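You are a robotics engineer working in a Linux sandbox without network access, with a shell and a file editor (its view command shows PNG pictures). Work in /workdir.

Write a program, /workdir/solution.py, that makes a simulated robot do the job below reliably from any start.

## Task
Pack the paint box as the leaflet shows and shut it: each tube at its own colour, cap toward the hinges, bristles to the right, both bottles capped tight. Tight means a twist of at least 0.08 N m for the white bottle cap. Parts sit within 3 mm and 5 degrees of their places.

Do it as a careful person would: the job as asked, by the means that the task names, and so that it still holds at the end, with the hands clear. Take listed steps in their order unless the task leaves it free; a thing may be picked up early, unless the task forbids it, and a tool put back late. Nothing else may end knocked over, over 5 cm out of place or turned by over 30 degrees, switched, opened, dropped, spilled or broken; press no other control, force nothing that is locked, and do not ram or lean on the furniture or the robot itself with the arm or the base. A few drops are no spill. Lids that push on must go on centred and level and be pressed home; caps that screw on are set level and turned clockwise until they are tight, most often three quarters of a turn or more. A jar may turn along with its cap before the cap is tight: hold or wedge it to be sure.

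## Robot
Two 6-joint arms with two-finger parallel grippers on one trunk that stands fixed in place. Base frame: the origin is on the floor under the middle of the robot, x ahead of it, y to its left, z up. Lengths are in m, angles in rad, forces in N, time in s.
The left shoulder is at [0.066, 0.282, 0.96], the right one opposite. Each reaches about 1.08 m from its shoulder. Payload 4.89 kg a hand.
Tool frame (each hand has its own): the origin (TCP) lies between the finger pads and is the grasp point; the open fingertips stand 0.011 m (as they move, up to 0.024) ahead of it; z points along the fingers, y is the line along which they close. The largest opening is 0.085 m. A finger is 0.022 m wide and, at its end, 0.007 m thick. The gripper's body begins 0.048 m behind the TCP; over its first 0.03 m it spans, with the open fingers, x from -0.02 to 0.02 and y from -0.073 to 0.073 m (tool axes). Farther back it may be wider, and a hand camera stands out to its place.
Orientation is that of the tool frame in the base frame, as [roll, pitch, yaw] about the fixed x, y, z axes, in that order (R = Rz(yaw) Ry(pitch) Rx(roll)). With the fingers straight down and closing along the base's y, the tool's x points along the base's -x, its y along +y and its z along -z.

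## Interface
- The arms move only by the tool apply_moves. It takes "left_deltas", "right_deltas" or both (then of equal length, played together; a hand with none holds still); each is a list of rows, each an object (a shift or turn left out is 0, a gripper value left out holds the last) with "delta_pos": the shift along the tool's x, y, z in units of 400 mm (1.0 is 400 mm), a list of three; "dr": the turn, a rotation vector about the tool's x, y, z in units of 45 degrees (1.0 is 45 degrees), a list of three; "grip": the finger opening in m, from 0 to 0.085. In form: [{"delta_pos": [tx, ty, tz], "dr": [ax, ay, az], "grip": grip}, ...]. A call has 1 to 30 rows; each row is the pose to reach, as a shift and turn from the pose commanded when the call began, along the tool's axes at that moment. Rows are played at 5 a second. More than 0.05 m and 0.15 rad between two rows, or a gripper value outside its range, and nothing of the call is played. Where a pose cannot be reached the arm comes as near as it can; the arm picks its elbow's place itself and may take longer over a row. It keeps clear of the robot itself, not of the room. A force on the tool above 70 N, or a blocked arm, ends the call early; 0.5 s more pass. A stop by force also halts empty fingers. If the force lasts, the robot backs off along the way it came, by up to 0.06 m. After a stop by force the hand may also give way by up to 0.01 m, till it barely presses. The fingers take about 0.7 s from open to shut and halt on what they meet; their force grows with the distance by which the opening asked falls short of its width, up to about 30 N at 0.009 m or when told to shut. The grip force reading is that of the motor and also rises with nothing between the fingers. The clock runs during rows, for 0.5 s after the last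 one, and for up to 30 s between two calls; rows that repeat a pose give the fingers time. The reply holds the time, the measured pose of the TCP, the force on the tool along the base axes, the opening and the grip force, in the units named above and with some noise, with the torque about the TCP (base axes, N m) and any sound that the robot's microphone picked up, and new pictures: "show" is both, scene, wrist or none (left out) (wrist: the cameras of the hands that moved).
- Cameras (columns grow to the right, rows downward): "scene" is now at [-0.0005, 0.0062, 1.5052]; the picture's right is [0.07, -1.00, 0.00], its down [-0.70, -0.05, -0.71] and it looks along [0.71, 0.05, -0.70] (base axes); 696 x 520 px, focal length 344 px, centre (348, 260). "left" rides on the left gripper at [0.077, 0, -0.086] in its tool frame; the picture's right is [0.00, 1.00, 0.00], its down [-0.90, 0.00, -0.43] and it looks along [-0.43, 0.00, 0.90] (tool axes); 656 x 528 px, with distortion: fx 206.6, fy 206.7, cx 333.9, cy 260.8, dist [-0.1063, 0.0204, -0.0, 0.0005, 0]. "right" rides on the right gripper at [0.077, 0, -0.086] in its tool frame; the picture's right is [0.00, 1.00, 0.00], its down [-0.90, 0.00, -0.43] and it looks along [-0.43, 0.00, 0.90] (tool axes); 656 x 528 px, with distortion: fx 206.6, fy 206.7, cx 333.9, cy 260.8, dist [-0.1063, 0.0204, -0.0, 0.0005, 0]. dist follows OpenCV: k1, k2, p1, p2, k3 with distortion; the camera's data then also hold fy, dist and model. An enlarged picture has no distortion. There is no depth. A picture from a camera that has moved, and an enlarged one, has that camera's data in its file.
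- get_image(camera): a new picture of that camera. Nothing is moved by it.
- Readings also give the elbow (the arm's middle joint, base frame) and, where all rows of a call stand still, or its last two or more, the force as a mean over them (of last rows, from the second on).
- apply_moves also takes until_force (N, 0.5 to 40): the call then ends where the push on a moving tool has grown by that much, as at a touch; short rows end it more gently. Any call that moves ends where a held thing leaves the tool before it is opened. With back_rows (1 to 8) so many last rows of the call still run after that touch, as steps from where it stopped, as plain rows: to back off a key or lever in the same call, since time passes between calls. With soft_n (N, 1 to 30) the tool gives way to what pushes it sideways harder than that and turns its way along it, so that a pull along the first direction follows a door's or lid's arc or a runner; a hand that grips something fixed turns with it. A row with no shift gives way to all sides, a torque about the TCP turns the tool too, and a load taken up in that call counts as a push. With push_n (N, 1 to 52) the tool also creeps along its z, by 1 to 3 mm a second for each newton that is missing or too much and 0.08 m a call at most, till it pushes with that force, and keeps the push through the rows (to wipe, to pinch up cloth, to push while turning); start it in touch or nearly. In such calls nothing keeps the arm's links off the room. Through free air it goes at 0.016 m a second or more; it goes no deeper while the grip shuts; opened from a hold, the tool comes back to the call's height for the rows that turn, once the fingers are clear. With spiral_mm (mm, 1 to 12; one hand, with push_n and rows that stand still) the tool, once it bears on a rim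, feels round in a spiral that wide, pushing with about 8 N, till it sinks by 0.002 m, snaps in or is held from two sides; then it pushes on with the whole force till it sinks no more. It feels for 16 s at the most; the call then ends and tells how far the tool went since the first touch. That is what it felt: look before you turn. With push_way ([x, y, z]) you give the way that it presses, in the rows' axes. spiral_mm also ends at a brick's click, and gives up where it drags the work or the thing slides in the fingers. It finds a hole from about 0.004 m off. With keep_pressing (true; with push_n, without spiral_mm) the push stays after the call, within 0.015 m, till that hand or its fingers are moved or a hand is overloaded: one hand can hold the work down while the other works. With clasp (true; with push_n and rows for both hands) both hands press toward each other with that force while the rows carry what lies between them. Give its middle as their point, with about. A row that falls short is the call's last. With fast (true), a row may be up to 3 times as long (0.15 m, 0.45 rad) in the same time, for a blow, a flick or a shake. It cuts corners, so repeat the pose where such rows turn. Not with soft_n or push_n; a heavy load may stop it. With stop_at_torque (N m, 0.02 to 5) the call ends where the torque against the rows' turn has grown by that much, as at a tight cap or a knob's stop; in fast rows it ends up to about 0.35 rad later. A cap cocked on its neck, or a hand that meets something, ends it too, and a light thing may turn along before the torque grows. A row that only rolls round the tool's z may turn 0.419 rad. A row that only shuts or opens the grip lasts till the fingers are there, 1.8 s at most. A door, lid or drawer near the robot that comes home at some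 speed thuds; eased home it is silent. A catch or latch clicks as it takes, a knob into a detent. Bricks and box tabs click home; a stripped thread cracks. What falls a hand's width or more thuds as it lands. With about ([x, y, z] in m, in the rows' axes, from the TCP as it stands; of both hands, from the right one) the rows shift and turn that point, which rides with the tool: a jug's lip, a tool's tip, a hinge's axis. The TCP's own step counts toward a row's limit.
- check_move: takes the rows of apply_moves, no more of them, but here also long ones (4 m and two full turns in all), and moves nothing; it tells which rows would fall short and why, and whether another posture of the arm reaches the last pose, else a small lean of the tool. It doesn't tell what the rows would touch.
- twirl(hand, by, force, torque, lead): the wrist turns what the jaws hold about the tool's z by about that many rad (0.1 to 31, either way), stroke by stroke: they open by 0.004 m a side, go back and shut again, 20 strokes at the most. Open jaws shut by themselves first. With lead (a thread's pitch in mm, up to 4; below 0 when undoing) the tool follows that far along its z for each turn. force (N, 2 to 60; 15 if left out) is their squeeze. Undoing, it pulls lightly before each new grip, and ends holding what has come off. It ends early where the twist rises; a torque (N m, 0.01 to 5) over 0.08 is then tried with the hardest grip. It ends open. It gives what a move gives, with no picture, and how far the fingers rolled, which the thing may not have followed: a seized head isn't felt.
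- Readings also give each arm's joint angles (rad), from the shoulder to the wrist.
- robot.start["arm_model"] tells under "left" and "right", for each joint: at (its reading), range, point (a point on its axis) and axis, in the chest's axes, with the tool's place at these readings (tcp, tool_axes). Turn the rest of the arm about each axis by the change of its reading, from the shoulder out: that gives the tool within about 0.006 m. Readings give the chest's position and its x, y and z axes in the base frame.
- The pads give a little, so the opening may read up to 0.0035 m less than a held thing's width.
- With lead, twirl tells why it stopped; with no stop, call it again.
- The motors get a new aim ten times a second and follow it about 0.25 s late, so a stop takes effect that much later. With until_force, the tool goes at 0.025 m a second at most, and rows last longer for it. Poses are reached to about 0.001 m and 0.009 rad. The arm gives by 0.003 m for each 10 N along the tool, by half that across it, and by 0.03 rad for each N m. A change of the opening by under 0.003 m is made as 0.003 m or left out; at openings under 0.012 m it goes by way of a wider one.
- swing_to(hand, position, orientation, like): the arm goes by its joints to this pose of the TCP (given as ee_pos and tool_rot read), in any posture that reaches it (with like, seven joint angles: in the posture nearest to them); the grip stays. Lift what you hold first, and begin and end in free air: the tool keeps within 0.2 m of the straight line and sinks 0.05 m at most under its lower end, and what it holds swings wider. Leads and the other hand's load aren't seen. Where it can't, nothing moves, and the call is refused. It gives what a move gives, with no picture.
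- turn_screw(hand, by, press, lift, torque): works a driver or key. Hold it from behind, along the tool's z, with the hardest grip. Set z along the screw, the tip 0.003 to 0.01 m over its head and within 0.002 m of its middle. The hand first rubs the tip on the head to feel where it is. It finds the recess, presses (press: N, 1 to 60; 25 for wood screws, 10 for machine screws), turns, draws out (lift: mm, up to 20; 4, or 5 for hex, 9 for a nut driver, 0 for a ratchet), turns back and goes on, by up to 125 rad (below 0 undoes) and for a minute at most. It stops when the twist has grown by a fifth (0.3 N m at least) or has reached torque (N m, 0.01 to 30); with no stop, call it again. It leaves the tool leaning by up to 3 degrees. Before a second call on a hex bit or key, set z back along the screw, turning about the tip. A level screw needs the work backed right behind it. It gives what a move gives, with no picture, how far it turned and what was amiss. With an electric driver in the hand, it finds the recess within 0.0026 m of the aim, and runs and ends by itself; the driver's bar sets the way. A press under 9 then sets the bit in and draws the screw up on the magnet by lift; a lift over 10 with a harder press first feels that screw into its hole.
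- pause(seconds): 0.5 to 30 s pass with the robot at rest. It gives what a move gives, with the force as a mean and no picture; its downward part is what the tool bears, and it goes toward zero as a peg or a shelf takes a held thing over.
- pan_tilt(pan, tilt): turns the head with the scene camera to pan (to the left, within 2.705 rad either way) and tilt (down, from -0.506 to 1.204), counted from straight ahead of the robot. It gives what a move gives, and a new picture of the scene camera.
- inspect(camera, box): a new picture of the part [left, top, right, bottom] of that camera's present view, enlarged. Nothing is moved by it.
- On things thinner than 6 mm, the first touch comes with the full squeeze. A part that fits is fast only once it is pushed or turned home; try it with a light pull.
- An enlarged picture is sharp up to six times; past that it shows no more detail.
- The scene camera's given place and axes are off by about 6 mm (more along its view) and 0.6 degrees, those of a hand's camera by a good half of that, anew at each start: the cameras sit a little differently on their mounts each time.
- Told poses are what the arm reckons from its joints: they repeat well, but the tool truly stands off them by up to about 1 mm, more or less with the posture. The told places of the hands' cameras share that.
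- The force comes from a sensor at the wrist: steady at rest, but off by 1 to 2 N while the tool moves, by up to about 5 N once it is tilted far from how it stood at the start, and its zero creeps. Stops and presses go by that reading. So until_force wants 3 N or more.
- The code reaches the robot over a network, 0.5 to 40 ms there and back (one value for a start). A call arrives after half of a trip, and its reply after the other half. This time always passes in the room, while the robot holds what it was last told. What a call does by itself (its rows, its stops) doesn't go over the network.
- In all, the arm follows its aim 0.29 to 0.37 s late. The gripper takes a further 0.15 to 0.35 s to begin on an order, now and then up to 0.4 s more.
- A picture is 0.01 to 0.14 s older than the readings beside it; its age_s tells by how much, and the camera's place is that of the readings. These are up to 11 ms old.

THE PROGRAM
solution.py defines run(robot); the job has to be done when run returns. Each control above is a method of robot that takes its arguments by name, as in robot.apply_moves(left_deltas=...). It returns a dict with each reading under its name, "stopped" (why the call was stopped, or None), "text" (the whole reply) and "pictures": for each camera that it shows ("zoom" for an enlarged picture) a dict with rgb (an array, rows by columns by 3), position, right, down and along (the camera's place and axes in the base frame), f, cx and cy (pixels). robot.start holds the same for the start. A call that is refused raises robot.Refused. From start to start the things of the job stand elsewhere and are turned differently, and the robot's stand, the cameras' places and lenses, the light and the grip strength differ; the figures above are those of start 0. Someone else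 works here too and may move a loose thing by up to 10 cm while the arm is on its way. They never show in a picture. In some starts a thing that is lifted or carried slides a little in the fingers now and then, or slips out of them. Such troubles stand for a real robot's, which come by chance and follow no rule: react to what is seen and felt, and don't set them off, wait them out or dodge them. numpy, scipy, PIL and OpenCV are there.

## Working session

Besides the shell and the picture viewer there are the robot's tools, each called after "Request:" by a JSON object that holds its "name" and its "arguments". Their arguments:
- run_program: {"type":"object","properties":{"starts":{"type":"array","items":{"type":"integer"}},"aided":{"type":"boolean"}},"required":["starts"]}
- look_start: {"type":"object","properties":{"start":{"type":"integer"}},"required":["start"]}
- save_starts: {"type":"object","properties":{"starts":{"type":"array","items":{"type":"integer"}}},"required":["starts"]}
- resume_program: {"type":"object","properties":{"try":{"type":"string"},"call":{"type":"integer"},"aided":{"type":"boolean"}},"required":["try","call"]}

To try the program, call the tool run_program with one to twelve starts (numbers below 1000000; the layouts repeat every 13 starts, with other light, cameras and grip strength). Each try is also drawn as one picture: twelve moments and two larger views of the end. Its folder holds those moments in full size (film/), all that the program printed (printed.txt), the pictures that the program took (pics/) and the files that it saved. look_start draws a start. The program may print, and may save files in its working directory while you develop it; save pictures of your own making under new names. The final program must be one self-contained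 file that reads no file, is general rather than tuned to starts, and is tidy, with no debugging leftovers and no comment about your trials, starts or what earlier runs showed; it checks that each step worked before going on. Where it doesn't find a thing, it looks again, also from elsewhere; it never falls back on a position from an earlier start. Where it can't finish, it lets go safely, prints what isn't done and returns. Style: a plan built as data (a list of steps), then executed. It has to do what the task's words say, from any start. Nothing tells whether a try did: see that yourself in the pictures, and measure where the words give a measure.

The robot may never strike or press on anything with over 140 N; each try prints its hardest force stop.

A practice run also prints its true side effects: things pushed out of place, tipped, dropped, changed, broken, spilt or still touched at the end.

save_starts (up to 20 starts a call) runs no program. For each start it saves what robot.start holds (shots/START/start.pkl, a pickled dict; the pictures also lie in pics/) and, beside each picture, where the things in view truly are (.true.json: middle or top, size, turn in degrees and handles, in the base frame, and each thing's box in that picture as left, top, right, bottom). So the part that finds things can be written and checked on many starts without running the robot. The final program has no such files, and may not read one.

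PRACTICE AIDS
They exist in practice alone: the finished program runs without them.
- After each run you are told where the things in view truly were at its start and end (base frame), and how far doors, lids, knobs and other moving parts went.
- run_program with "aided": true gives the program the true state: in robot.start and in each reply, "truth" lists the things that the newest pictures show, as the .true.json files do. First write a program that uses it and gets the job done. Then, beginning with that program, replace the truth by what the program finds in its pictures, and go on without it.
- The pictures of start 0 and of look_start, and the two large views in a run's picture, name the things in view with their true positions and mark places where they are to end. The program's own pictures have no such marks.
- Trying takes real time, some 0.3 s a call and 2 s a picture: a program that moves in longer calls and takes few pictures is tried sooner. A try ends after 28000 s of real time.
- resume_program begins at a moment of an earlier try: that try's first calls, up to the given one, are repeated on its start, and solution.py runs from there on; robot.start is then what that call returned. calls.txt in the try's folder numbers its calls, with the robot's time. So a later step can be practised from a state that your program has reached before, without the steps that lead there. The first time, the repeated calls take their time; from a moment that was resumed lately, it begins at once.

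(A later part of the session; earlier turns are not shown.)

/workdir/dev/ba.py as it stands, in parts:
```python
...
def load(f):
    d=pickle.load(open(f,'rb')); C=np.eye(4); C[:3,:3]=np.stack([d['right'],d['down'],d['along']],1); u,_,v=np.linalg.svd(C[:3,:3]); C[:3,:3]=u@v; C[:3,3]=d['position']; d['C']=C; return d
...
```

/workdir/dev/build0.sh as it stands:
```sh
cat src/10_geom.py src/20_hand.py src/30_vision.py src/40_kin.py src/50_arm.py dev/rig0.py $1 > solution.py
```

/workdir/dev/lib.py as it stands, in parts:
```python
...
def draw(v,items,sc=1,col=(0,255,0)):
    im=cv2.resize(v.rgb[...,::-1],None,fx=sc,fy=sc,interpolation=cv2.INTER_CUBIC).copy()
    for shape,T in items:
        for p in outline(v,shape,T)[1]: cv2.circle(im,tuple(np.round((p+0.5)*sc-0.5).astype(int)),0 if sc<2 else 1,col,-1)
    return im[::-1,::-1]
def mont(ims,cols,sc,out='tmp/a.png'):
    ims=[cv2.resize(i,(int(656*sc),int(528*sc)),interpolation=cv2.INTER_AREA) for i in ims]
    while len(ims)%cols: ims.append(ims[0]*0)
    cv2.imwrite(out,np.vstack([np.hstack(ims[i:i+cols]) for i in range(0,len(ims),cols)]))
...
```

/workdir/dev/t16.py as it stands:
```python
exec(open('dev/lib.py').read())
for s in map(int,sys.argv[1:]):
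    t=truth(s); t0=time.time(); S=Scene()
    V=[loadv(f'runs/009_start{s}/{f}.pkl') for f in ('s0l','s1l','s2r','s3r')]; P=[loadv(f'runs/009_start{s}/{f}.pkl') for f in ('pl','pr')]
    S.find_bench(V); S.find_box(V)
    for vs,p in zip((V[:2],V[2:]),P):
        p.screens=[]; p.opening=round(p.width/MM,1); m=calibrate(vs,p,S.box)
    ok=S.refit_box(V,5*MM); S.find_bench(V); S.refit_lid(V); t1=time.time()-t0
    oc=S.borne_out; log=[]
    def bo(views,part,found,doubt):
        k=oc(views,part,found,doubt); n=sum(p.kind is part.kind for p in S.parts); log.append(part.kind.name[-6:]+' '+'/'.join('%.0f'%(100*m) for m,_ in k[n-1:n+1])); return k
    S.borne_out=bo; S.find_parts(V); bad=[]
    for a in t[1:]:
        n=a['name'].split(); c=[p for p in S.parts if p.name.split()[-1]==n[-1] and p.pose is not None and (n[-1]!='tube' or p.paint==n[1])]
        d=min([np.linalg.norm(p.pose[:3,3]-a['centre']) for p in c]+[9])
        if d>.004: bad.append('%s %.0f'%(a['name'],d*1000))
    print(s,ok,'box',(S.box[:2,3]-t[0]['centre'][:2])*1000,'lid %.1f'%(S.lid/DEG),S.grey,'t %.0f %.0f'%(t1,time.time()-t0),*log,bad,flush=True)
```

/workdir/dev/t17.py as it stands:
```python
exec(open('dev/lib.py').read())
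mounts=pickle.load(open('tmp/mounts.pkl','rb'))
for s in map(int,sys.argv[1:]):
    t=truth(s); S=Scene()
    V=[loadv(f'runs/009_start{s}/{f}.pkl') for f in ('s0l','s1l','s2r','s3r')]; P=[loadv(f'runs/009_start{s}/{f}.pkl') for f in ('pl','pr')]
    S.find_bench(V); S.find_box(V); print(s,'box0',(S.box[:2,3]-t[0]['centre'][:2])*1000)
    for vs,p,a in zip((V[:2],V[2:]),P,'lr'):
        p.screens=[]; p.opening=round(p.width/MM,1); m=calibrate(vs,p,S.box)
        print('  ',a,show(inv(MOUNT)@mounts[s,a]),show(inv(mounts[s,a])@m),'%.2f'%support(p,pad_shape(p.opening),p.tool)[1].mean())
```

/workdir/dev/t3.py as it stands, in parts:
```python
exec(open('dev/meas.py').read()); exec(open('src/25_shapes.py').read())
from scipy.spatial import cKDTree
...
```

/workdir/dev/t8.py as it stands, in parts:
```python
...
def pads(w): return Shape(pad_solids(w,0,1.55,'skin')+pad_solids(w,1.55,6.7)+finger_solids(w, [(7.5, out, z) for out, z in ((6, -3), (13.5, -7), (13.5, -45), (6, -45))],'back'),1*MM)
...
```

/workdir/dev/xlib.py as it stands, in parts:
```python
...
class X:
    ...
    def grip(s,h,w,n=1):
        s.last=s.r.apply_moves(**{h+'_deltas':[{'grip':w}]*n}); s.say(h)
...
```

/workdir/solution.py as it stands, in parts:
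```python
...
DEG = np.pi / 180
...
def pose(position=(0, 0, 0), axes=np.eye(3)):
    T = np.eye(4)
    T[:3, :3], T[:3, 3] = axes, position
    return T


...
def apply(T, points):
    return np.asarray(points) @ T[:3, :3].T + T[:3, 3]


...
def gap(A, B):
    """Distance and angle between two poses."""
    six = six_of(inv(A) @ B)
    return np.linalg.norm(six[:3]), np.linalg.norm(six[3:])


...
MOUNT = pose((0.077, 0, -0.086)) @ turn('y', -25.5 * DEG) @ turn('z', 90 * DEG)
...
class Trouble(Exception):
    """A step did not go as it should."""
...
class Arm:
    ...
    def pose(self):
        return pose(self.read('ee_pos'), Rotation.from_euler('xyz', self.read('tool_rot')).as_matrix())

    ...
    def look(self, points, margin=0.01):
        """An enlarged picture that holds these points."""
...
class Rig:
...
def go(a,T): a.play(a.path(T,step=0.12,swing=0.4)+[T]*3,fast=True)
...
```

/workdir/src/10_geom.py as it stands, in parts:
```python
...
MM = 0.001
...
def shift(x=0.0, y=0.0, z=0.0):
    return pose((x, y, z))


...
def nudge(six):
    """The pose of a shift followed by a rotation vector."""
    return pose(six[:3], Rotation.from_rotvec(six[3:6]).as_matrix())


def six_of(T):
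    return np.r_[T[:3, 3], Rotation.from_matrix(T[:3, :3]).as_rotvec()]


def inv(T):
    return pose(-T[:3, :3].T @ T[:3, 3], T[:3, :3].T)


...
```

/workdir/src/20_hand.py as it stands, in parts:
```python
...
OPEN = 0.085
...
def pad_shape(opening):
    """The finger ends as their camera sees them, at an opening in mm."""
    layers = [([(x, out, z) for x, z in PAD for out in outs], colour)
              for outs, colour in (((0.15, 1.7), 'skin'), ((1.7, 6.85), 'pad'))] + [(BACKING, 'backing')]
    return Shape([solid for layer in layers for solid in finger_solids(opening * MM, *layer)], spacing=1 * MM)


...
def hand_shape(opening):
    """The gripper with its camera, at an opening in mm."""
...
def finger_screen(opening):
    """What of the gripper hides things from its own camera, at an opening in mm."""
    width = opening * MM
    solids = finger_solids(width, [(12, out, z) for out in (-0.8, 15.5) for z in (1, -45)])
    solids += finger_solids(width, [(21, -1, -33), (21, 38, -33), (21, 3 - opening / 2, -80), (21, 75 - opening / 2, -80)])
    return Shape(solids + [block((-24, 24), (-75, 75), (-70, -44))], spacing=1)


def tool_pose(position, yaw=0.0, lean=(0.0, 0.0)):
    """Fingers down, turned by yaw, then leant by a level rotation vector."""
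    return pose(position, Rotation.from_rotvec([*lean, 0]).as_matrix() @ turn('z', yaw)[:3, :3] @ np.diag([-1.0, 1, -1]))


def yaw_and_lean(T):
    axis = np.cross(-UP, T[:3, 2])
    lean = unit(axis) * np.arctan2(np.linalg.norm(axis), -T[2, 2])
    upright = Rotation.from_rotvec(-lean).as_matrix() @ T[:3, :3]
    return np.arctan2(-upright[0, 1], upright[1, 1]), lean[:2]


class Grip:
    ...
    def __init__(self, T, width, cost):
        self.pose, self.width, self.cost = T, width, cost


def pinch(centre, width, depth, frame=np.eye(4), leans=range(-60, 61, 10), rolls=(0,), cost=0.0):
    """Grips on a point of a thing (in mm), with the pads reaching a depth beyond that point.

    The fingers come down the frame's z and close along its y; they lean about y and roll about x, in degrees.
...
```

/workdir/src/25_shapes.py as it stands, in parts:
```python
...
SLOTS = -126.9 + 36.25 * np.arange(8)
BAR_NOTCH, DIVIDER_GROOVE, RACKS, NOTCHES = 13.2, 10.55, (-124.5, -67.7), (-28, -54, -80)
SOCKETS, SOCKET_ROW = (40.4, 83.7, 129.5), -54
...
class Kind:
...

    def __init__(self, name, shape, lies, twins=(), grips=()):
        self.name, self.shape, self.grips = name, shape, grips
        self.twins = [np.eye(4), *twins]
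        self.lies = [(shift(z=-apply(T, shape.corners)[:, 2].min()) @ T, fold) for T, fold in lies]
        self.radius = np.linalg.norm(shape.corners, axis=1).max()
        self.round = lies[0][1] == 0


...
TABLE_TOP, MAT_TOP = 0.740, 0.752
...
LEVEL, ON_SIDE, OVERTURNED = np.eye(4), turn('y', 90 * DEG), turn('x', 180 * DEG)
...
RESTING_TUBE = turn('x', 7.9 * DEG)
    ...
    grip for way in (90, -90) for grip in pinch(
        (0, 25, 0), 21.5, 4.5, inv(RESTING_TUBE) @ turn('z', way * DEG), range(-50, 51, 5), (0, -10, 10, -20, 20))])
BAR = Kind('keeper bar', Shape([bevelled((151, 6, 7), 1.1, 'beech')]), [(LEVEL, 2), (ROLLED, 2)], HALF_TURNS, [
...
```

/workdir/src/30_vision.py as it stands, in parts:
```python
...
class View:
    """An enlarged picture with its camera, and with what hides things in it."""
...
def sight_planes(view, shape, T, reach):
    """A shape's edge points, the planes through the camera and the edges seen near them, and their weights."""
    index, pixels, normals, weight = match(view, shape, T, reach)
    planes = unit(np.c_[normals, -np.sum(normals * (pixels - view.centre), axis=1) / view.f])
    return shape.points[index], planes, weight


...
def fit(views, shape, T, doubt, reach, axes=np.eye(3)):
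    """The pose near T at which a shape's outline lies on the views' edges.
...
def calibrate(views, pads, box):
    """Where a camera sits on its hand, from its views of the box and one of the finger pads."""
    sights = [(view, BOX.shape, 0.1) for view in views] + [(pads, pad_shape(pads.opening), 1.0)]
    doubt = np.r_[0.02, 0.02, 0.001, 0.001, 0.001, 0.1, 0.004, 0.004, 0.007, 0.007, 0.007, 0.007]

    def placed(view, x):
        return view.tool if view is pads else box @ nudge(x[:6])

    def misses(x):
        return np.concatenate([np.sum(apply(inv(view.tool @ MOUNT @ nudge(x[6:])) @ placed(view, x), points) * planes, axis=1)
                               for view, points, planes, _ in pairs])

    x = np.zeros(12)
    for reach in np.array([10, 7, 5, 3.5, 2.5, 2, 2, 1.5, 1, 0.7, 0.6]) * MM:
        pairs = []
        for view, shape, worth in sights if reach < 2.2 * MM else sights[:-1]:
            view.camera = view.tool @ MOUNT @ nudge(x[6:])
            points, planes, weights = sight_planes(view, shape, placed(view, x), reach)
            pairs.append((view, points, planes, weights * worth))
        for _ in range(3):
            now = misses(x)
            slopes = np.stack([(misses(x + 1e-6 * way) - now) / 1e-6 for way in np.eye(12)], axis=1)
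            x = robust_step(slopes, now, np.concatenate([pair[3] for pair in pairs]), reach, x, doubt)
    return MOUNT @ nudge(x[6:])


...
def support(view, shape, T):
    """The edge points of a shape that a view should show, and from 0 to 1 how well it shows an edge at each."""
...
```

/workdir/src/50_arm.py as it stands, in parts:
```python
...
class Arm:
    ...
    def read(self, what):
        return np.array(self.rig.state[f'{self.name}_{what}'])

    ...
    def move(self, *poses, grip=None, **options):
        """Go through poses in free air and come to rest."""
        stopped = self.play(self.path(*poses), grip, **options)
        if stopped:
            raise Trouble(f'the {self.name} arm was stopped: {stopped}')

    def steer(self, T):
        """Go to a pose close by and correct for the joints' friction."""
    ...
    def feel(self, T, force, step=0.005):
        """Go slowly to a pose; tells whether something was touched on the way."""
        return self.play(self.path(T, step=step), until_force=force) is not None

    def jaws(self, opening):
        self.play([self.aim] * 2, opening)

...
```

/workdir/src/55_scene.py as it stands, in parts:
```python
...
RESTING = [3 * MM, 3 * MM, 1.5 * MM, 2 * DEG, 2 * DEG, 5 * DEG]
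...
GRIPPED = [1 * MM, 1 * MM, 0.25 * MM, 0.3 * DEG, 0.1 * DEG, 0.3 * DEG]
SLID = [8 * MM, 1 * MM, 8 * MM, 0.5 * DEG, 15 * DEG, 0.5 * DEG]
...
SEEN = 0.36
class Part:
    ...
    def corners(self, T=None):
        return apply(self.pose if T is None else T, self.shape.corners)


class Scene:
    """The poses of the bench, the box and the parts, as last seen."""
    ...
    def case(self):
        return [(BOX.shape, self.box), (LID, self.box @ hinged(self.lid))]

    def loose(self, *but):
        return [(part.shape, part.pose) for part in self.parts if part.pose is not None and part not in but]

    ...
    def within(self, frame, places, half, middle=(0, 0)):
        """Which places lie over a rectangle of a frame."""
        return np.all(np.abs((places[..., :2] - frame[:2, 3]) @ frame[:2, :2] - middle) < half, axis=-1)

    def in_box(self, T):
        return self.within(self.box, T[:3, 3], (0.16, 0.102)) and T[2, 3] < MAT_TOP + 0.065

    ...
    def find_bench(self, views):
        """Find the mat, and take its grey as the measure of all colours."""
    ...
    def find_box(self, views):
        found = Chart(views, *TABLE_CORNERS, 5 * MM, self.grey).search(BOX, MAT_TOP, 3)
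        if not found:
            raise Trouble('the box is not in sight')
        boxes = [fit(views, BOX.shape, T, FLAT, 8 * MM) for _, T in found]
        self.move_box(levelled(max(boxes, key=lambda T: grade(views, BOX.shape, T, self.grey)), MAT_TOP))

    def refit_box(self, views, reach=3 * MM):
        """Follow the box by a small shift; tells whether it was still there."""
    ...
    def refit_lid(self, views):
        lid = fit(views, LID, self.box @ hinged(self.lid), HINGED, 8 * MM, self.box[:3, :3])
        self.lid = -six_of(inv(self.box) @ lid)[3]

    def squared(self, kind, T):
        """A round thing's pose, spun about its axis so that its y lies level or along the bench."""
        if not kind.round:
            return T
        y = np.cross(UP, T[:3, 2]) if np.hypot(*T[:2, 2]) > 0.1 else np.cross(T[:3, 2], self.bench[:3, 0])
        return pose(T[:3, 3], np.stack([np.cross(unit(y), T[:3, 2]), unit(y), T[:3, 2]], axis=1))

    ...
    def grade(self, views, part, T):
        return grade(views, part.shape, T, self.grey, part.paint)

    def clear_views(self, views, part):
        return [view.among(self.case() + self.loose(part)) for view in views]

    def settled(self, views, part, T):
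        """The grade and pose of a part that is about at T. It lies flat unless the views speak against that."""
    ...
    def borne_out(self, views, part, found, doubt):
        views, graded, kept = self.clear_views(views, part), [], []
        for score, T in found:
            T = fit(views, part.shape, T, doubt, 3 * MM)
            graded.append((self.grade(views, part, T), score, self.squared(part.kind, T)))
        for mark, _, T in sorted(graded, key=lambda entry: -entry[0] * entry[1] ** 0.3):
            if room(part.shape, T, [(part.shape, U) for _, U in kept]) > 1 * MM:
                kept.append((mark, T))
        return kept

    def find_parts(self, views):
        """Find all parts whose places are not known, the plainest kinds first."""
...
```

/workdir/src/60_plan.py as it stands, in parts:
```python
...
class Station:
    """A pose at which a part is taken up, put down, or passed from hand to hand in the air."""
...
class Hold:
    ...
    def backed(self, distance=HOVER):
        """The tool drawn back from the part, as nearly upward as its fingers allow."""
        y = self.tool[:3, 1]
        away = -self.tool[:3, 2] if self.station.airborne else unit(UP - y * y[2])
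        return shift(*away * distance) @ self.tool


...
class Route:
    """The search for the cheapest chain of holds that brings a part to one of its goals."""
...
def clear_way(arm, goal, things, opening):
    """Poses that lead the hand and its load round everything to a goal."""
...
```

```bash
cd /workdir && python - <<'E'
def sub(f,a,b):
    s=open(f).read(); assert s.count(a)==1,(f,a,s.count(a)); open(f,'w').write(s.replace(a,b))
sub('src/30_vision.py','''    sights = [(view, BOX.shape, 0.1) for view in views] + [(pads, pad_shape(pads.opening), 1.0)]
''','''    fingers = pad_shape(pads.opening)
    sights = [(view, BOX.shape, 0.1, 0.01) for view in views] + [(pads, fingers, 1.0, 0.0015)]
''')
sub('src/30_vision.py','''    x = np.zeros(12)
    for reach in np.array([10, 7, 5, 3.5, 2.5, 2, 2, 1.5, 1, 0.7, 0.6]) * MM:
        pairs = []
        for view, shape, worth in sights if reach < 2.2 * MM else sights[:-1]:
            view.camera = view.tool @ MOUNT @ nudge(x[6:])
            points, planes, weights = sight_planes(view, shape, placed(view, x), reach)
''','''    trials = [fit([pads], fingers, pads.tool @ shift(*offset), [0.005] * 3 + [1e-5] * 3, 3 * MM)
              for offset in itertools.product((-0.005, 0, 0.005), repeat=3)]
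    seeming = max(trials, key=lambda T: support(pads, fingers, T)[1].sum())
    x = np.r_[np.zeros(6), six_of(inv(MOUNT) @ inv(seeming) @ pads.tool @ MOUNT)]
    for reach in np.array([10, 7, 5, 3.5, 2.5, 2, 1.5, 1, 0.7, 0.6]) * MM:
        pairs = []
        for view, shape, worth, farthest in sights:
            view.camera = view.tool @ MOUNT @ nudge(x[6:])
            points, planes, weights = sight_planes(view, shape, placed(view, x), min(reach, farthest))
''')
E
(python dev/t17.py 0 1 3 4 5 6 > tmp/o1 2>&1 & python dev/t17.py 7 8 9 10 11 12 > tmp/o2 2>&1; wait; cat tmp/o1 tmp/o2 | grep -v box0 | cut -c 1-5,42-)
(python dev/t16.py 0 1 3 4 5 6 > tmp/o1 2>&1 & python dev/t16.py 7 8 9 10 11 12 > tmp/o2 2>&1; wait; cat tmp/o1 tmp/o2)
```

```text
   l ] [ 0.68 -0.14  0.09  0.07 -0.09  0.01] 0.78
   r ] [-1.1   0.55  0.53  0.1   0.03  0.08] 0.81
   l ] [ 1.44  0.44  0.69  0.16 -0.09 -0.1 ] 0.74
   r ] [-0.71  0.38  1.42  0.11  0.11 -0.01] 0.78
   l ] [ 0.46 -0.77 -0.03  0.04 -0.02  0.01] 0.78
   r ] [-0.74 -0.22  0.79  0.04  0.05  0.04] 0.79
   l ] [-1.06  0.25  0.81  0.11  0.09  0.08] 0.73
   r ] [ 0.5   0.48  0.03  0.09  0.01 -0.05] 0.80
   l ] [ 0.99 -0.74  1.3  -0.02 -0.09 -0.08] 0.82
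   r ] [-1.32  0.19  1.12  0.08  0.12 -0.04] 0.77
   l ] [ 1.22 -0.47  0.5   0.02 -0.06 -0.04] 0.79
   r ] [ 0.06  0.86  0.05  0.19 -0.01 -0.  ] 0.78
   l ] [ 1.15 -0.32  0.97  0.02 -0.09 -0.01] 0.77
   r ] [-0.18  0.19  0.92  0.03  0.01  0.05] 0.77
   l ] [ 0.05  0.79  0.93  0.1  -0.07  0.04] 0.79
   r ] [-0.34  0.29  0.21  0.15  0.04  0.03] 0.79
   l ] [ 2.68 -1.55 -3.2   0.18  0.07  0.  ] 0.43
   r ] [-0.75  0.72  0.84  0.22  0.1   0.11] 0.77
   l ] [ 0.64 -1.19  0.34  0.09 -0.08  0.02] 0.83
   r ] [ 0.64  0.82 -0.4   0.19 -0.08 -0.02] 0.73
   l ] [ 1.24 -0.01  0.9   0.14 -0.07 -0.04] 0.80
   r ] [-0.98  0.4   0.59  0.14  0.14 -0.11] 0.79
   l ] [ 1.72  0.44  0.64  0.18 -0.27  0.21] 0.74
   r ] [-1.16  0.63  2.07  0.2   0.17  0.04] 0.84
0 True box [-0.59  0.88] lid 95.0 [4.94 0.   0.04] t 8 30 tube 61/25 bottle 47/9 brush 59/40 cap 70/22 er bar 52/28 ivider 59/39 dipper 44/20 []
1 True box [ 0.6 -0.1] lid 94.6 [ 4.93 -0.02  0.05] t 8 31 tube 61/26 bottle 58/11 brush 61/45 cap 70/29 er bar 49 ivider 59/40 dipper 37/22 []
3 True box [-0.    1.21] lid 94.8 [5.13 0.01 0.06] t 9 30 tube 66/27 bottle 50/13 brush 59/55 cap 74/37 er bar 54/27 ivider 67/40 dipper 48/39 []
4 True box [0.61 2.94] lid 94.5 [4.99 0.03 0.09] t 8 29 tube 66/29 bottle 48/14 brush 51/42 cap 61/41 er bar 54/32 ivider 42/36 dipper 37/27 ['box divider 705']
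5 True box [-0.2  -0.61] lid 94.4 [4.98 0.01 0.08] t 6 29 tube 67/29 bottle 48/13 brush 61/48 cap 67/31 er bar 59/34 ivider 62/45 dipper 49/31 []
6 True box [-0.61  0.49] lid 94.9 [5.05 0.02 0.06] t 7 25 tube 65/29 bottle 56/10 brush 65/52 cap 67/27 er bar 52/33 ivider 50/40 dipper 46/32 []
7 True box [-0.32 -0.32] lid 95.2 [5.14 0.01 0.03] t 8 30 tube 66/22 bottle 48/13 brush 59/34 cap 67/29 er bar 50/34 ivider 58/33 dipper 62/25 []
8 True box [ 0.24 -1.11] lid 95.1 [5.02 0.01 0.08] t 8 32 tube 65/22 bottle 53/13 brush 60/46 cap 71/20 er bar 29/26 ivider 32/30 dipper 50/21 ['tube keeper bar 20', 'box divider 326']
9 True box [0.98 0.6 ] lid 95.4 [5.12 0.04 0.09] t 9 30 tube 47/27 bottle 38/11 brush 55/47 cap 53/26 er bar 38/31 ivider 63/33 dipper 45/18 ['small white paint tube 7', 'small yellow paint tube 6', 'small ochre paint tube 5', 'small orange paint tube 6', 'small crimson paint tube 5', 'small violet paint tube 5', 'small blue paint tube 6', 'small umber paint tube 7', 'tube keeper bar 15', 'box dipper 6']
10 True box [-0.07 -0.13] lid 94.8 [5.18 0.02 0.06] t 9 31 tube 63/34 bottle 48/13 brush 63/38 cap 70/37 er bar 50/31 ivider 54/33 dipper 45/24 ['box divider 5']
11 True box [-0.27  0.67] lid 94.9 [5.04 0.02 0.03] t 9 30 tube 63/29 bottle 42/9 brush 59/33 cap 62/31 er bar 58/30 ivider 60/42 dipper 49/25 []
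12 True box [-1.68 -1.17] lid 94.9 [5.23 0.03 0.08] t 8 25 tube 55/24 bottle 41/13 brush 61/38 cap 46/25 er bar 49/33 ivider 68/39 dipper 41/44 ['tube keeper bar 5']
```

```bash
cd /workdir && python - <<'E'
def sub(f,a,b):
    s=open(f).read(); assert s.count(a)==1,(f,a,s.count(a)); open(f,'w').write(s.replace(a,b))
sub('src/30_vision.py','''    trials = [fit([pads], fingers, pads.tool @ shift(*offset), [0.005] * 3 + [1e-5] * 3, 3 * MM)
              for offset in itertools.product((-0.005, 0, 0.005), repeat=3)]
''','''    offsets = np.mgrid[-4:5:4, -4:5:4, -12:13:4].reshape(3, -1).T * MM @ MOUNT[:3, :3].T
    trials = [fit([pads], fingers, pads.tool @ shift(*offset), [0.005] * 3 + [1e-5] * 3, 2.5 * MM) for offset in offsets]
''')
sub('src/55_scene.py','''            graded.append((self.grade(views, part, T), score, self.squared(part.kind, T)))
        for mark, _, T in sorted(graded, key=lambda entry: -entry[0] * entry[1] ** 0.3):
''','''            on_mat = self.within(self.bench, T[:3, 3], (0.445, 0.175))
            graded.append((self.grade(views, part, T), score ** 0.2 * (1 if on_mat else 0.8), self.squared(part.kind, T)))
        for mark, _, T in sorted(graded, key=lambda entry: -entry[0] * entry[1]):
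''')
E
cat > src/70_skills.py <<'E'


# ---------------------------------------------------------------------------------- looking, taking and putting

LOOKOUTS = {'left': ((0.82, 0.33), (0.78, 0.10)), 'right': ((0.78, -0.12), (0.82, -0.38))}
PARKING = {'left': tool_pose((0.47, 0.30, 1.06)), 'right': tool_pose((0.47, -0.38, 1.06))}


class Seat:
    """A part's place in the box (in mm), how deep it is let in there, and the offsets at which it may be let go."""

    def __init__(self, place, depth, resting=LEVEL, releases=((0, 0, 0.3),)):
        self.pose, self.depth = shift(*np.array(place) * MM) @ resting, depth * MM
        self.releases = np.array(releases) * MM

    def stations(self, box):
        return [Station(box @ shift(*offset) @ self.pose, np.abs(offset) @ (1000, 1000, 400), final=True)
                for offset in self.releases]

    def miss(self, box, part):
        """How far a part is from this place, and by what angle."""
        seated = box @ self.pose
        if part.kind.round:
            return gap(seated, part.pose)[0], np.arccos(np.clip(seated[:3, 2] @ part.pose[:3, 2], -1, 1))
        return min((gap(seated @ twin, part.pose) for twin in part.kind.twins), key=lambda pair: pair[1])


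class Packer:
    """The robot at the bench."""

    def __init__(self, robot):
        self.rig, self.scene = Rig(robot), Scene()

    def travel(self, arm, goal, opening=None):
        """Bring a hand to a pose by a clear way, after getting the other one out of the way if it is empty."""
        other = self.rig.arms[arm is self.rig.left]
        if goal is not PARKING[arm.name] and not other.held and gap(other.aim, PARKING[other.name])[0] > 0.01:
            self.travel(other, PARKING[other.name], OPEN)
        if self.scene.box is None:
            way = [shift(z=max(0.0, goal[2, 3] - arm.aim[2, 3])) @ arm.aim, goal]
        else:
            things = self.scene.things(arm.held) + [(hand_shape(round(other.width / MM)), other.aim)]
            way = clear_way(arm, goal, things, max(arm.width, opening or 0))
        arm.move(*way, grip=opening)

    def overview(self, arm):
        """Pictures of this arm's half of the table."""
        views = []
        for x, y in LOOKOUTS[arm.name]:
            self.travel(arm, tool_pose((x, y, 1.06), lean=(0, -10 * DEG)), OPEN)
            views.append(arm.look(np.array([(0.58, y - 0.25, MAT_TOP), (0.58, y + 0.25, MAT_TOP), (1.12, y, MAT_TOP)])))
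        return views

    def survey(self):
        """Find the bench, the box and the parts, and how each camera sits on its hand."""
        scene, sights = self.scene, []
        for arm in self.rig.arms:
            views = self.overview(arm)
            pads = arm.look(apply(arm.pose, pad_shape(round(arm.width / MM, 1)).corners), 0.006)
            pads.screens = []
            sights.append((arm, views, pads))
        everything = [view for _, views, _ in sights for view in views]
        scene.find_box(everything)
        for arm, views, pads in sights:
            arm.mount = calibrate(views, pads, scene.box)
        scene.find_bench(everything)
        if not scene.refit_box(everything, 5 * MM):
            raise Trouble('the box is not clearly seen')
        scene.refit_lid(everything)
        scene.find_parts(everything)

    def look_round(self):
        """Look over the whole table again for the box and for the parts that are missing."""
        views = [view for arm in self.rig.arms if not arm.held for view in self.overview(arm)]
        self.scene.find_box(views)
        self.scene.find_parts(views)

    def sight(self, arm, part):
        """Look at a part where it is thought to be; tells whether it is there."""
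        mark, T = self.scene.settled([arm.look(part.corners(), 0.012)], part, part.pose)
        if mark > SEEN:
            part.pose = T
        return mark > SEEN

    def check_load(self, arm, *points):
        """Look at what a hand holds, and at these points too; returns the picture."""
        part, scene = arm.held, self.scene
        view = arm.look(np.vstack([part.corners(arm.pose @ arm.in_hand), *points]), 0.012)
        part.pose, axes = view.tool @ arm.in_hand, view.tool[:3, :3]
        views = scene.clear_views([view], part)
        fits = [fit(views, part.shape, part.pose, doubt, reach, axes) for doubt, reach in ((GRIPPED, 1.5 * MM), (SLID, 5 * MM))]
        grades = [scene.grade(views, part, T) for T in fits]
        best = np.argmax(np.multiply(grades, (1, 0.9)))
        if grades[best] < SEEN:
            raise Trouble(f'the {part.name} is not in the fingers as it was')
        part.pose = fits[best]
        arm.in_hand = inv(view.tool) @ part.pose
        return view

    def grasp(self, part, hold):
        """Feel down round a part and close the fingers on it."""
        arm = hold.arm
        arm.steer(hold.backed(0.028))
        if arm.feel(hold.tool, 5) and gap(arm.pose, hold.tool)[0] > 2 * MM:
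            arm.move(hold.backed())
            raise Trouble(f'the fingers met something on their way to the {part.name}')
        arm.jaws(hold.grip.width - part.kind.squeeze)
        if not -3.9 * MM < arm.width - hold.grip.width < 2.5 * MM:
            arm.jaws(hold.opening)
            arm.move(hold.backed())
            raise Trouble(f'the fingers did not close on the {part.name}')
        arm.held, arm.held_width, arm.in_hand = part, hold.grip.width, hold.grip.centred(inv(arm.pose) @ part.pose)

    def release(self, hold):
        arm = hold.arm
        arm.jaws(hold.opening)
        arm.held = None
        hold.tool = arm.aim
        arm.move(hold.backed())

    def take(self, part, hold):
        """Pick a part up, unless a close look shows that it lies otherwise than was thought."""
        self.travel(hold.arm, hold.backed(), hold.opening)
        thought = part.pose
        if not self.sight(hold.arm, part):
            part.pose = None
            raise Trouble(f'the {part.name} is not where it was')
        off, askew = gap(thought, part.pose)
        if off < 3 * MM and askew < 4 * DEG:
            hold.tool = part.pose @ inv(thought) @ hold.tool
            self.grasp(part, hold)
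            hold.arm.move(shift(z=HOVER) @ hold.arm.aim)

    def line_up(self, part, hold, height):
        """From a look at the load and the box, the tool pose that seats the load; None if it has slid much."""
        arm, scene = hold.arm, self.scene
        seated = inv(scene.box) @ hold.part_pose
        view = self.check_load(arm, part.corners(hold.part_pose))
        if not scene.refit_box([view]):
            self.look_round()
            return None
        hold.part_pose = scene.box @ seated
        tool = hold.part_pose @ inv(arm.in_hand)
        off, askew = gap(tool, hold.tool)
        if off > 3 * MM or askew > 3 * DEG:
            return None
        hold.tool = tool
        arm.steer(shift(z=height) @ tool)
        return tool

    def insert(self, part, hold, seat):
        """Let a part into its place; tells whether it got there."""
        arm, entry = hold.arm, seat.depth + 3 * MM
        self.travel(arm, shift(z=HOVER) @ hold.tool)
        if self.line_up(part, hold, entry) is None or self.line_up(part, hold, entry) is None:
            arm.move(shift(z=HOVER - entry) @ arm.aim)
            return False
        correction = arm.aim @ inv(shift(z=entry) @ hold.tool)
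        arm.feel(correction @ hold.tool, 9, step=0.0025)
        if arm.pose[2, 3] - hold.tool[2, 3] > 2.5 * MM:
            arm.move(shift(z=HOVER) @ hold.tool)
            raise Trouble(f'the {part.name} did not go in')
        part.pose = arm.pose @ arm.in_hand
        return True

    def set_down(self, part, hold):
        arm = hold.arm
        self.travel(arm, shift(z=HOVER) @ hold.tool)
        self.check_load(arm)
        tool = hold.part_pose @ inv(arm.in_hand)
        arm.move(shift(z=0.008) @ tool)
        arm.feel(shift(z=-0.002) @ tool, 4, step=0.002)
        part.pose = self.scene.squared(part.kind, hold.part_pose)
        self.release(hold)

    def is_seated(self, part, seat):
        if part.pose is None or any(arm.held is part for arm in self.rig.arms):
            return False
        off, askew = seat.miss(self.scene.box, part)
        return off < 2.4 * MM and askew < 4 * DEG

    def advance(self, part, seat):
        """Make the next move that brings a part nearer to its place."""
        if part.pose is None:
            self.look_round()
            return
        holds = Route(self.scene, self.rig.arms, part, seat.stations(self.scene.box)).holds()
        if not holds:
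            raise Trouble(f'there is no way to move the {part.name}')
        hold = holds[0]
        if hold.arm.held is not part:
            self.take(part, hold)
        elif not hold.station.final:
            self.set_down(part, hold)
        elif self.insert(part, hold, seat):
            self.release(hold)
            view = hold.arm.look(part.corners(), 0.015)
            self.scene.refit_box([view])
            views = self.scene.clear_views([view], part)
            start = self.scene.box @ seat.pose
            part.pose = fit(views, part.shape, start, RESTING, 3 * MM)

    def pack(self, part, seat):
        for _ in range(8):
            if self.is_seated(part, seat):
                return
            self.advance(part, seat)
        raise Trouble(f'the {part.name} is not in its place')
E
cat > src/80_plan.py <<'E'


# ---------------------------------------------------------------------------------- the job

def plan(scene):
    tube_releases = [(x, 0, z) for x in (0, -1, 1) for z in (2.6, 3.5, 5)]
    return [
        ('find the box and the parts', Packer.survey),
        *[(f'lay the {tube.name} in its slot', Packer.pack, tube, Seat((x, 46.5, 12.3), 6, RESTING_TUBE, tube_releases))
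          for tube, x in zip(scene.tubes.values(), SLOTS)],
        ('lay the keeper bar over the tubes', Packer.pack, scene.bar, Seat((0, BAR_NOTCH, 29.3), 15.7)),
        ('slide the divider in', Packer.pack, scene.divider, Seat((DIVIDER_GROOVE, SOCKET_ROW, 21), 32)),
        ('stand the dipper in its socket', Packer.pack, scene.dipper, Seat((SOCKETS[0], SOCKET_ROW, 21), 12)),
        *[('stand a bottle in its socket', Packer.pack, bottle, Seat((x, SOCKET_ROW, 31), 12))
          for bottle, x in zip(scene.bottles, SOCKETS[1:])],
        *[('lay a brush in the racks', Packer.pack, brush, Seat((-72, y, 30.3), 8, releases=((0, 0, 0.5), (0, 0, 3))))
          for brush, y in zip(scene.brushes, NOTCHES)],
    ]


def run(robot):
    packer = Packer(robot)
    for words, action, *arguments in plan(packer.scene):
        try:
            action(packer, *arguments)
        except Trouble as trouble:
            print('not done:', words, trouble)
            for arm in packer.rig.arms:
                if arm.held:
                    return
E
python - <<'E'
import os; os.chdir('/workdir')
def sub(f,a,b):
    s=open(f).read(); assert s.count(a)==1,(f,a,s.count(a)); open(f,'w').write(s.replace(a,b))
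sub('src/20_hand.py','''        self.pose, self.width, self.cost = T, width, cost
''','''        self.pose, self.width, self.cost = T, width, cost

    def centred(self, T):
        """A thing's pose in the tool's frame, after the closing fingers have brought it to their middle."""
        return shift(y=-(T @ self.pose)[1, 3]) @ T
''')
sub('src/25_shapes.py','''    def __init__(self, name, shape, lies, twins=(), grips=()):
        self.name, self.shape, self.grips = name, shape, grips
''','''    def __init__(self, name, shape, lies, twins=(), grips=(), squeeze=9 * MM):
        self.name, self.shape, self.grips, self.squeeze = name, shape, grips, squeeze
''')
sub('src/25_shapes.py','''range(-50, 51, 5), (0, -10, 10, -20, 20))])''','''range(-50, 51, 5), (0, -10, 10, -20, 20))],
    squeeze=5 * MM)''')
E
cat > dev/hooks.py <<'E'


# ================= dev hooks
import pickle, time, sys, traceback
np.set_printoptions(precision=1, suppress=True, linewidth=200)
LOG = open('log.txt', 'w'); COUNT = [0, 0]; RIG = []
def log(*a):
    print('%5.0f/%d' % (RIG[0].state['time'] if RIG else 0, COUNT[1]), *a, file=LOG, flush=True)
def show(T): return np.r_[T[:3, 3] * 1000, Rotation.from_matrix(T[:3, :3]).as_euler('xyz', degrees=True)].round(1)
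def dev(T): s = six_of(T); return np.r_[s[:3] * 1000, s[3:] / DEG].round(1)
def tell(h):
    y, l = yaw_and_lean(h.tool); return '%s%s(%.2f,%.2f) y%.0f l%.0f/%.0f o%.0f c%.1f' % (h.arm.name[0], '^' * h.station.airborne, *h.tool[:2, 3], y / DEG, *(l / DEG), (h.opening - h.grip.width) / MM, h.cost)
def wrap(cls, name, after=None, before=None):
    old = getattr(cls, name, None)
    if old is None: return
    def new(self, *a, **k):
        memo = before(self, *a, **k) if before else None
        r = old(self, *a, **k)
        if after: after(self, r, memo, *a, **k)
        return r
    setattr(cls, name, new)
def _call(self, r, m, control, **k):
    COUNT[1] += 1
    if not RIG: RIG.append(self)
    extra = [l for l in r['text'].split('\n') if l and not l.startswith(('left', 'right', 'time', 'chest', 'head'))]
    if extra: log('   >', control, ' | '.join(extra)[:260])
wrap(Rig, 'call', _call)
def _look(self, v, m, *a, **k):
    COUNT[0] += 1; COUNT[1] += 1; v.n = COUNT[0]
    pickle.dump(dict(jpg=cv2.imencode('.jpg', v.rgb, [1, 97])[1], f=v.f, cx=v.centre[0] + .5, cy=v.centre[1] + .5, tool=v.tool, mount=self.mount, width=self.width, arm=self.name, in_hand=self.in_hand, held=self.held and PK[0].scene.parts.index(self.held),
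                     scene=dict(bench=PK[0].scene.bench, box=PK[0].scene.box, lid=PK[0].scene.lid, grey=PK[0].scene.grey, poses=[p.pose for p in PK[0].scene.parts])), open('v%03d.pkl' % v.n, 'wb'))
wrap(Arm, 'look', _look)
PK = []
wrap(Packer, '__init__', lambda self, *a: PK.append(self))
wrap(Route, 'holds', lambda self, r, t0: log('route', self.part.name, '%.0fs' % (time.process_time() - t0), *[tell(h) for h in r or []], sep=' | '), lambda self: time.process_time())
GR = []
wrap(Scene, 'grade', lambda self, r, m, *a: GR.append(round(r * 100)))
wrap(Scene, 'settled', lambda self, r, m, views, part, T: log('  settled v%d' % COUNT[0], part.name, GR[-3:], dev(inv(T) @ r[1])))
wrap(Scene, 'refit_box', lambda self, r, old, *a: log('  box v%d' % COUNT[0], r, dev(inv(old) @ self.box)), lambda self, *a: self.box)
wrap(Packer, 'check_load', lambda self, r, old, arm, *a: log('  load v%d' % COUNT[0], GR[-2:], np.r_[(arm.in_hand - old)[:3, 3] * 1000, dev(arm.in_hand @ inv(old))[3:]]), lambda self, arm, *a: arm.in_hand)
wrap(Arm, 'jaws', lambda self, r, m, o: log('  jaws %.1f -> %.1f' % (o / MM, self.width / MM), self.read('gripper_force'), self.read('force')))
wrap(Arm, 'feel', lambda self, r, m, T, *a, **k: log('  feel', r, (self.pose - T)[:3, 3] * 1000, self.read('force')))
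wrap(Packer, 'is_seated', lambda self, r, m, part, seat: part.pose is not None and self.scene.in_box(part.pose) and log('seated', part.name, r, show(inv(seat.pose) @ inv(self.scene.box) @ part.pose)))
_ti = Trouble.__init__
def _trouble(self, *a): _ti(self, *a); log('TROUBLE', *a, GR[-3:])
Trouble.__init__ = _trouble
E
cat > dev/build.sh <<'E'
cd /workdir; cat src/*.py dev/hooks.py "$@" > solution.py; python -c "import ast;ast.parse(open('/workdir/solution.py').read())"
E
cat > dev/x1.py <<'E'
_plan = plan
def plan(scene): return _plan(scene)[:4]
E
sh dev/build.sh dev/x1.py
```

```text
(no output)
```

Request:
{"name": "run_program", "arguments": {"starts": [2]}}

```text
start 2: the program crashed; ended at 16 s after 12 calls; force stops 0; side effects: none; picture: runs/010_start2/film.png
truly, at the start (base frame, m): walnut paint box middle [0.825, 0.01, 0.771], turned -90.0 degrees; small white paint tube middle [0.886, 0.347, 0.758], turned -85.0 degrees; small yellow paint tube middle [0.746, 0.286, 0.758], turned -85.0 degrees; small ochre paint tube middle [0.886, 0.225, 0.758], turned -90.0 degrees; small orange paint tube middle [0.746, 0.408, 0.758], turned -95.0 degrees; small crimson paint tube middle [0.886, 0.286, 0.758], turned -95.0 degrees; small violet paint tube middle [0.746, 0.225, 0.758], turned -95.0 degrees; small blue paint tube middle [0.746, 0.347, 0.758], turned -90.0 degrees; small umber paint tube middle [0.886, 0.408, 0.758], turned -90.0 degrees; tube keeper bar middle [0.677, 0.01, 0.759], turned -90.0 degrees; box divider middle [0.905, -0.385, 0.767], turned -90.0 degrees; box dipper middle [0.817, -0.415, 0.767], turned 92.0 degrees; square medium bottle middle [0.914, -0.187, 0.777], turned -156.0 degrees; square medium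 bottle middle [1.005, -0.312, 0.765], turned 5.0 degrees; short black brush middle [0.695, -0.295, 0.768], turned -90.0 degrees; short black brush middle [0.735, -0.295, 0.768], turned -90.0 degrees
truly, at the end (base frame, m): walnut paint box middle [0.825, 0.01, 0.771], turned -90.0 degrees; small white paint tube middle [0.886, 0.347, 0.758], turned -85.0 degrees; small yellow paint tube middle [0.746, 0.286, 0.758], turned -85.0 degrees; small ochre paint tube middle [0.886, 0.225, 0.758], turned -90.0 degrees; small orange paint tube middle [0.746, 0.408, 0.758], turned -95.0 degrees; small crimson paint tube middle [0.886, 0.286, 0.758], turned -95.0 degrees; small violet paint tube middle [0.746, 0.225, 0.758], turned -95.0 degrees; small blue paint tube middle [0.746, 0.347, 0.758], turned -90.0 degrees; small umber paint tube middle [0.886, 0.408, 0.758], turned -90.0 degrees; tube keeper bar middle [0.677, 0.01, 0.759], turned -90.0 degrees; box divider middle [0.905, -0.385, 0.767], turned -90.0 degrees; box dipper middle [0.817, -0.415, 0.767], turned 92.0 degrees; square medium bottle middle [0.914, -0.187, 0.777], turned -156.0 degrees; square medium bottle middle [1.005, -0.312, 0.765], turned 5.0 degrees; short black brush middle [0.695, -0.295, 0.768], turned -90.0 degrees; short black brush middle [0.735, -0.295, 0.768], turned -90.0 degrees
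Traceback (most recent call last):
  File "solution.py", line 1507, in run
    action(packer, *arguments)
    ~~~~~~^^^^^^^^^^^^^^^^^^^^
  File "solution.py", line 1481, in pack
    self.advance(part, seat)
    ~~~~~~~~~~~~^^^^^^^^^^^^
  File "solution.py", line 1461, in advance
    holds = Route(self.scene, self.rig.arms, part, seat.stations(self.scene.box)).holds()
  File "solution.py", line 1531, in new
    if after: after(self, r, memo, *a, **k)
              ~~~~~^^^^^^^^^^^^^^^^^^^^^^^^
  File "solution.py", line 1547, in <lambda>
    wrap(Route, 'holds', lambda self, r, t0: log('route', self.part.name, '%.0fs' % (time.process_time() - t0), *[tell(h) for h in r or []], sep=' | '), lambda self: time.process_time())
                                             ~~~^^^^^^^^^^^^^^^^^^^^^^^^^^^^^^^^^^^^^^^^^^^^^^^^^^^^^^^^^^^^^^^^^^^^^^^^^^^^^^^^^^^^^^^^^^^^^^^^^^^^^^^
TypeError: log() got an unexpected keyword argument 'sep'
```

```bash
cd /workdir && sed -i "s/\*\[tell(h) for h in r or \[\]\], sep=' | ')/' | '.join(tell(h) for h in r or []))/" dev/hooks.py && sh dev/build.sh dev/x1.py
```

```text
(no output)
```

Request:
{"name": "run_program", "arguments": {"starts": [2]}}

```text
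start 2: the program ran to its end; ended at 127 s after 85 calls; force stops 0; side effects: none; picture: runs/011_start2/film.png
truly, at the start (base frame, m): walnut paint box middle [0.825, 0.01, 0.771], turned -90.0 degrees; small white paint tube middle [0.886, 0.347, 0.758], turned -85.0 degrees; small yellow paint tube middle [0.746, 0.286, 0.758], turned -85.0 degrees; small ochre paint tube middle [0.886, 0.225, 0.758], turned -90.0 degrees; small orange paint tube middle [0.746, 0.408, 0.758], turned -95.0 degrees; small crimson paint tube middle [0.886, 0.286, 0.758], turned -95.0 degrees; small violet paint tube middle [0.746, 0.225, 0.758], turned -95.0 degrees; small blue paint tube middle [0.746, 0.347, 0.758], turned -90.0 degrees; small umber paint tube middle [0.886, 0.408, 0.758], turned -90.0 degrees; tube keeper bar middle [0.677, 0.01, 0.759], turned -90.0 degrees; box divider middle [0.905, -0.385, 0.767], turned -90.0 degrees; box dipper middle [0.817, -0.415, 0.767], turned 92.0 degrees; square medium bottle middle [0.914, -0.187, 0.777], turned -156.0 degrees; square medium bottle middle [1.005, -0.312, 0.765], turned 5.0 degrees; short black brush middle [0.695, -0.295, 0.768], turned -90.0 degrees; short black brush middle [0.735, -0.295, 0.768], turned -90.0 degrees
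truly, at the end (base frame, m): walnut paint box middle [0.825, 0.01, 0.771], turned -90.0 degrees; small white paint tube middle [0.87, 0.134, 0.764], turned -89.0 degrees; small yellow paint tube middle [0.871, 0.099, 0.764], turned -90.0 degrees; small ochre paint tube middle [0.871, 0.062, 0.764], turned -91.0 degrees; small orange paint tube middle [0.746, 0.408, 0.758], turned -95.0 degrees; small crimson paint tube middle [0.886, 0.286, 0.758], turned -95.0 degrees; small violet paint tube middle [0.746, 0.225, 0.758], turned -95.0 degrees; small blue paint tube middle [0.746, 0.347, 0.758], turned -90.0 degrees; small umber paint tube middle [0.886, 0.408, 0.758], turned -90.0 degrees; tube keeper bar middle [0.677, 0.01, 0.759], turned -90.0 degrees; box divider middle [0.905, -0.385, 0.767], turned -90.0 degrees; box dipper middle [0.817, -0.415, 0.767], turned 92.0 degrees; square medium bottle middle [0.914, -0.187, 0.777], turned -156.0 degrees; square medium bottle middle [1.005, -0.312, 0.765], turned 5.0 degrees; short black brush middle [0.695, -0.295, 0.768], turned -90.0 degrees; short black brush middle [0.735, -0.295, 0.768], turned -90.0 degrees
```

```bash
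cd /workdir && cat $(ls -d runs/* | tail -1)/log.txt | cut -c1-220
```

```text
   16/12   box v6 True [0.9 1.6 0.  0.  0.  0.1]
   16/12 route white tube 1s l(0.91,0.35) y5 l0/-4 o12 c0.0 | l(0.90,0.14) y0 l0/-5 o2 c1.0
   48/15   settled v7 white tube [77, 77, 77] [-0.   0.1  0.2  1.1  0.3 -0.3]
   54/20   feel False [-0.5  0.7  0.2] [-0.3  0.   0.8]
   56/21   jaws 16.5 -> 20.8 12.8 [-0.4  0.1  3.2]
   57/22 route white tube 0s l(0.90,0.14) y0 l-0/-5 o2 c1.0
   60/24   load v8 [59, 63] [ 0.5 -0.2  0.2  0.   0.  -0.1]
   60/24   box v8 True [ 1.  -1.1  0.4 -0.  -0.  -0.1]
   65/29   load v9 [59, 62] [-0.   0.1  0.1  0.  -0.  -0. ]
   65/29   box v9 True [ 0.2 -0.1 -0.1  0.  -0.   0.1]
   70/34   feel False [-0.3  0.4 -0.1] [-0.5 -0.8  0.1]
   72/35   jaws 24.0 -> 24.0 0.1 [-0.3 -0.7  0.2]
   73/37   box v10 True [ 0.1  0.2 -0.1  0.   0.  -0. ]
   73/37 seated white tube True [ 1.5 -0.5  0.2  0.2  0.3  0.9]
   73/37 route yellow tube 0s l(0.77,0.29) y5 l-1/-10 o12 c0.1 | l(0.89,0.10) y-0 l-0/-10 o2 c0.9
   75/39   settled v11 yellow tube [90, 90, 90] [ 0.2 -0.5  0.8  0.4  2.3  0.2]
   82/44   feel False [-0.1 -0.2 -0.3] [-0.5 -0.6  0.7]
   83/45   jaws 16.5 -> 20.8 12.7 [-0.5 -0.7  0.6]
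   84/46 route yellow tube 0s l(0.89,0.10) y-0 l-0/-10 o2 c1.0
   87/48   load v12 [49, 54] [ 0.5  0.4  0.2 -0.   0.   0.2]
   87/48   box v12 True [-0.4  0.2 -0.2 -0.   0.   0. ]
   92/53   load v13 [57, 57] [-0.  -0.3  0.1 -0.  -0.   0.2]
   92/53   box v13 True [ 0.2 -0.1  0.3  0.   0.   0. ]
   97/58   feel False [-0.3 -0.3 -0.7] [-0.5 -0.8  0.2]
   99/59   jaws 24.0 -> 24.0 0.1 [-0.6 -0.6  0.9]
  100/61   box v14 True [ 0.   0.1 -0.2  0.  -0.   0. ]
  100/61 seated yellow tube True [ 0.6  0.3  0.1  0.3 -0.3 -0.2]
  100/61 route ochre tube 0s l(0.91,0.23) y-0 l-3/-9 o12 c0.1 | l(0.89,0.06) y-0 l0/-10 o2 c0.9
  102/63   settled v15 ochre tube [88, 88, 88] [ 0.3 -1.   0.5  0.8  3.   0. ]
  108/68   feel False [-0.3 -0.1 -0.3] [-0.6 -0.7  0.8]
  110/69   jaws 16.5 -> 21.2 12.3 [-0.3 -0.7  0.7]
  111/70 route ochre tube 0s l(0.89,0.06) y0 l0/-10 o2 c1.0
  114/72   load v16 [39, 43] [ 0.4  0.2  0.2 -0.   0.   0.2]
  114/72   box v16 True [-0.2 -0.  -0.1  0.   0.  -0. ]
  118/77   load v17 [44, 44] [-0.  -0.1  0.1 -0.  -0.   0.2]
  118/77   box v17 True [-0.1 -0.2  0.  -0.  -0.   0. ]
  124/82   feel False [ 0.2 -0.4 -0.1] [ 0.  -0.5  0.8]
  126/83   jaws 24.0 -> 24.0 0.0 [-0.2 -0.6  0.8]
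  127/85   box v18 True [-0.1 -0.   0.   0.   0.  -0. ]
  127/85 seated ochre tube True [ 1.3 -0.4  0.3  0.2  0.  -0.7]
```

```bash
cd /workdir && cat >> dev/lib.py <<'E'
def last_run(s=None):
    return sorted(glob.glob('/workdir/runs/*_start%s'%('*' if s is None else s)))[-1]
def loadd(run,n):
    d=pickle.load(open(f'{run}/v{n:03d}.pkl','rb')); d['rgb']=cv2.imdecode(d['jpg'],1)
    v=View(d,d['tool']@d['mount'],[(finger_screen(round(d['width']/MM)),d['tool'])]); v.tool=d['tool']; v.opening=round(d['width']/MM,1); v.d=d
    S=Scene(); q=d['scene']; S.bench,S.box,S.lid,S.grey=q['bench'],q['box'],q['lid'],q['grey']
    for p,T in zip(S.parts,q['poses']): p.pose=T
    if d['held'] is not None: S.parts[d['held']].pose=d['tool']@d['in_hand']
    return v,S
E
cat > dev/sv.py <<'E'
# sv.py run cols scale [plain] n...
exec(open('dev/lib.py').read())
run=sys.argv[1]; run=run if '/' in run else sorted(glob.glob('runs/*%s'%run))[-1]; a=sys.argv[4:]; plain=a[0]=='plain'; ims=[]
for n in map(int,a[plain:]):
    v,S=loadd(run,n); im=v.rgb[::-1,::-1,::-1].copy() if plain or S.box is None else draw(v,S.case()+S.loose()).copy()
    cv2.putText(im,'v%d'%n,(3,20),0,0.7,(0,255,255),2); ims.append(im)
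mont(ims,int(sys.argv[2]),float(sys.argv[3]))
E
python dev/sv.py 011_start2 3 0.8 7 9 10 15 17 18
```

```text
(no output)
```

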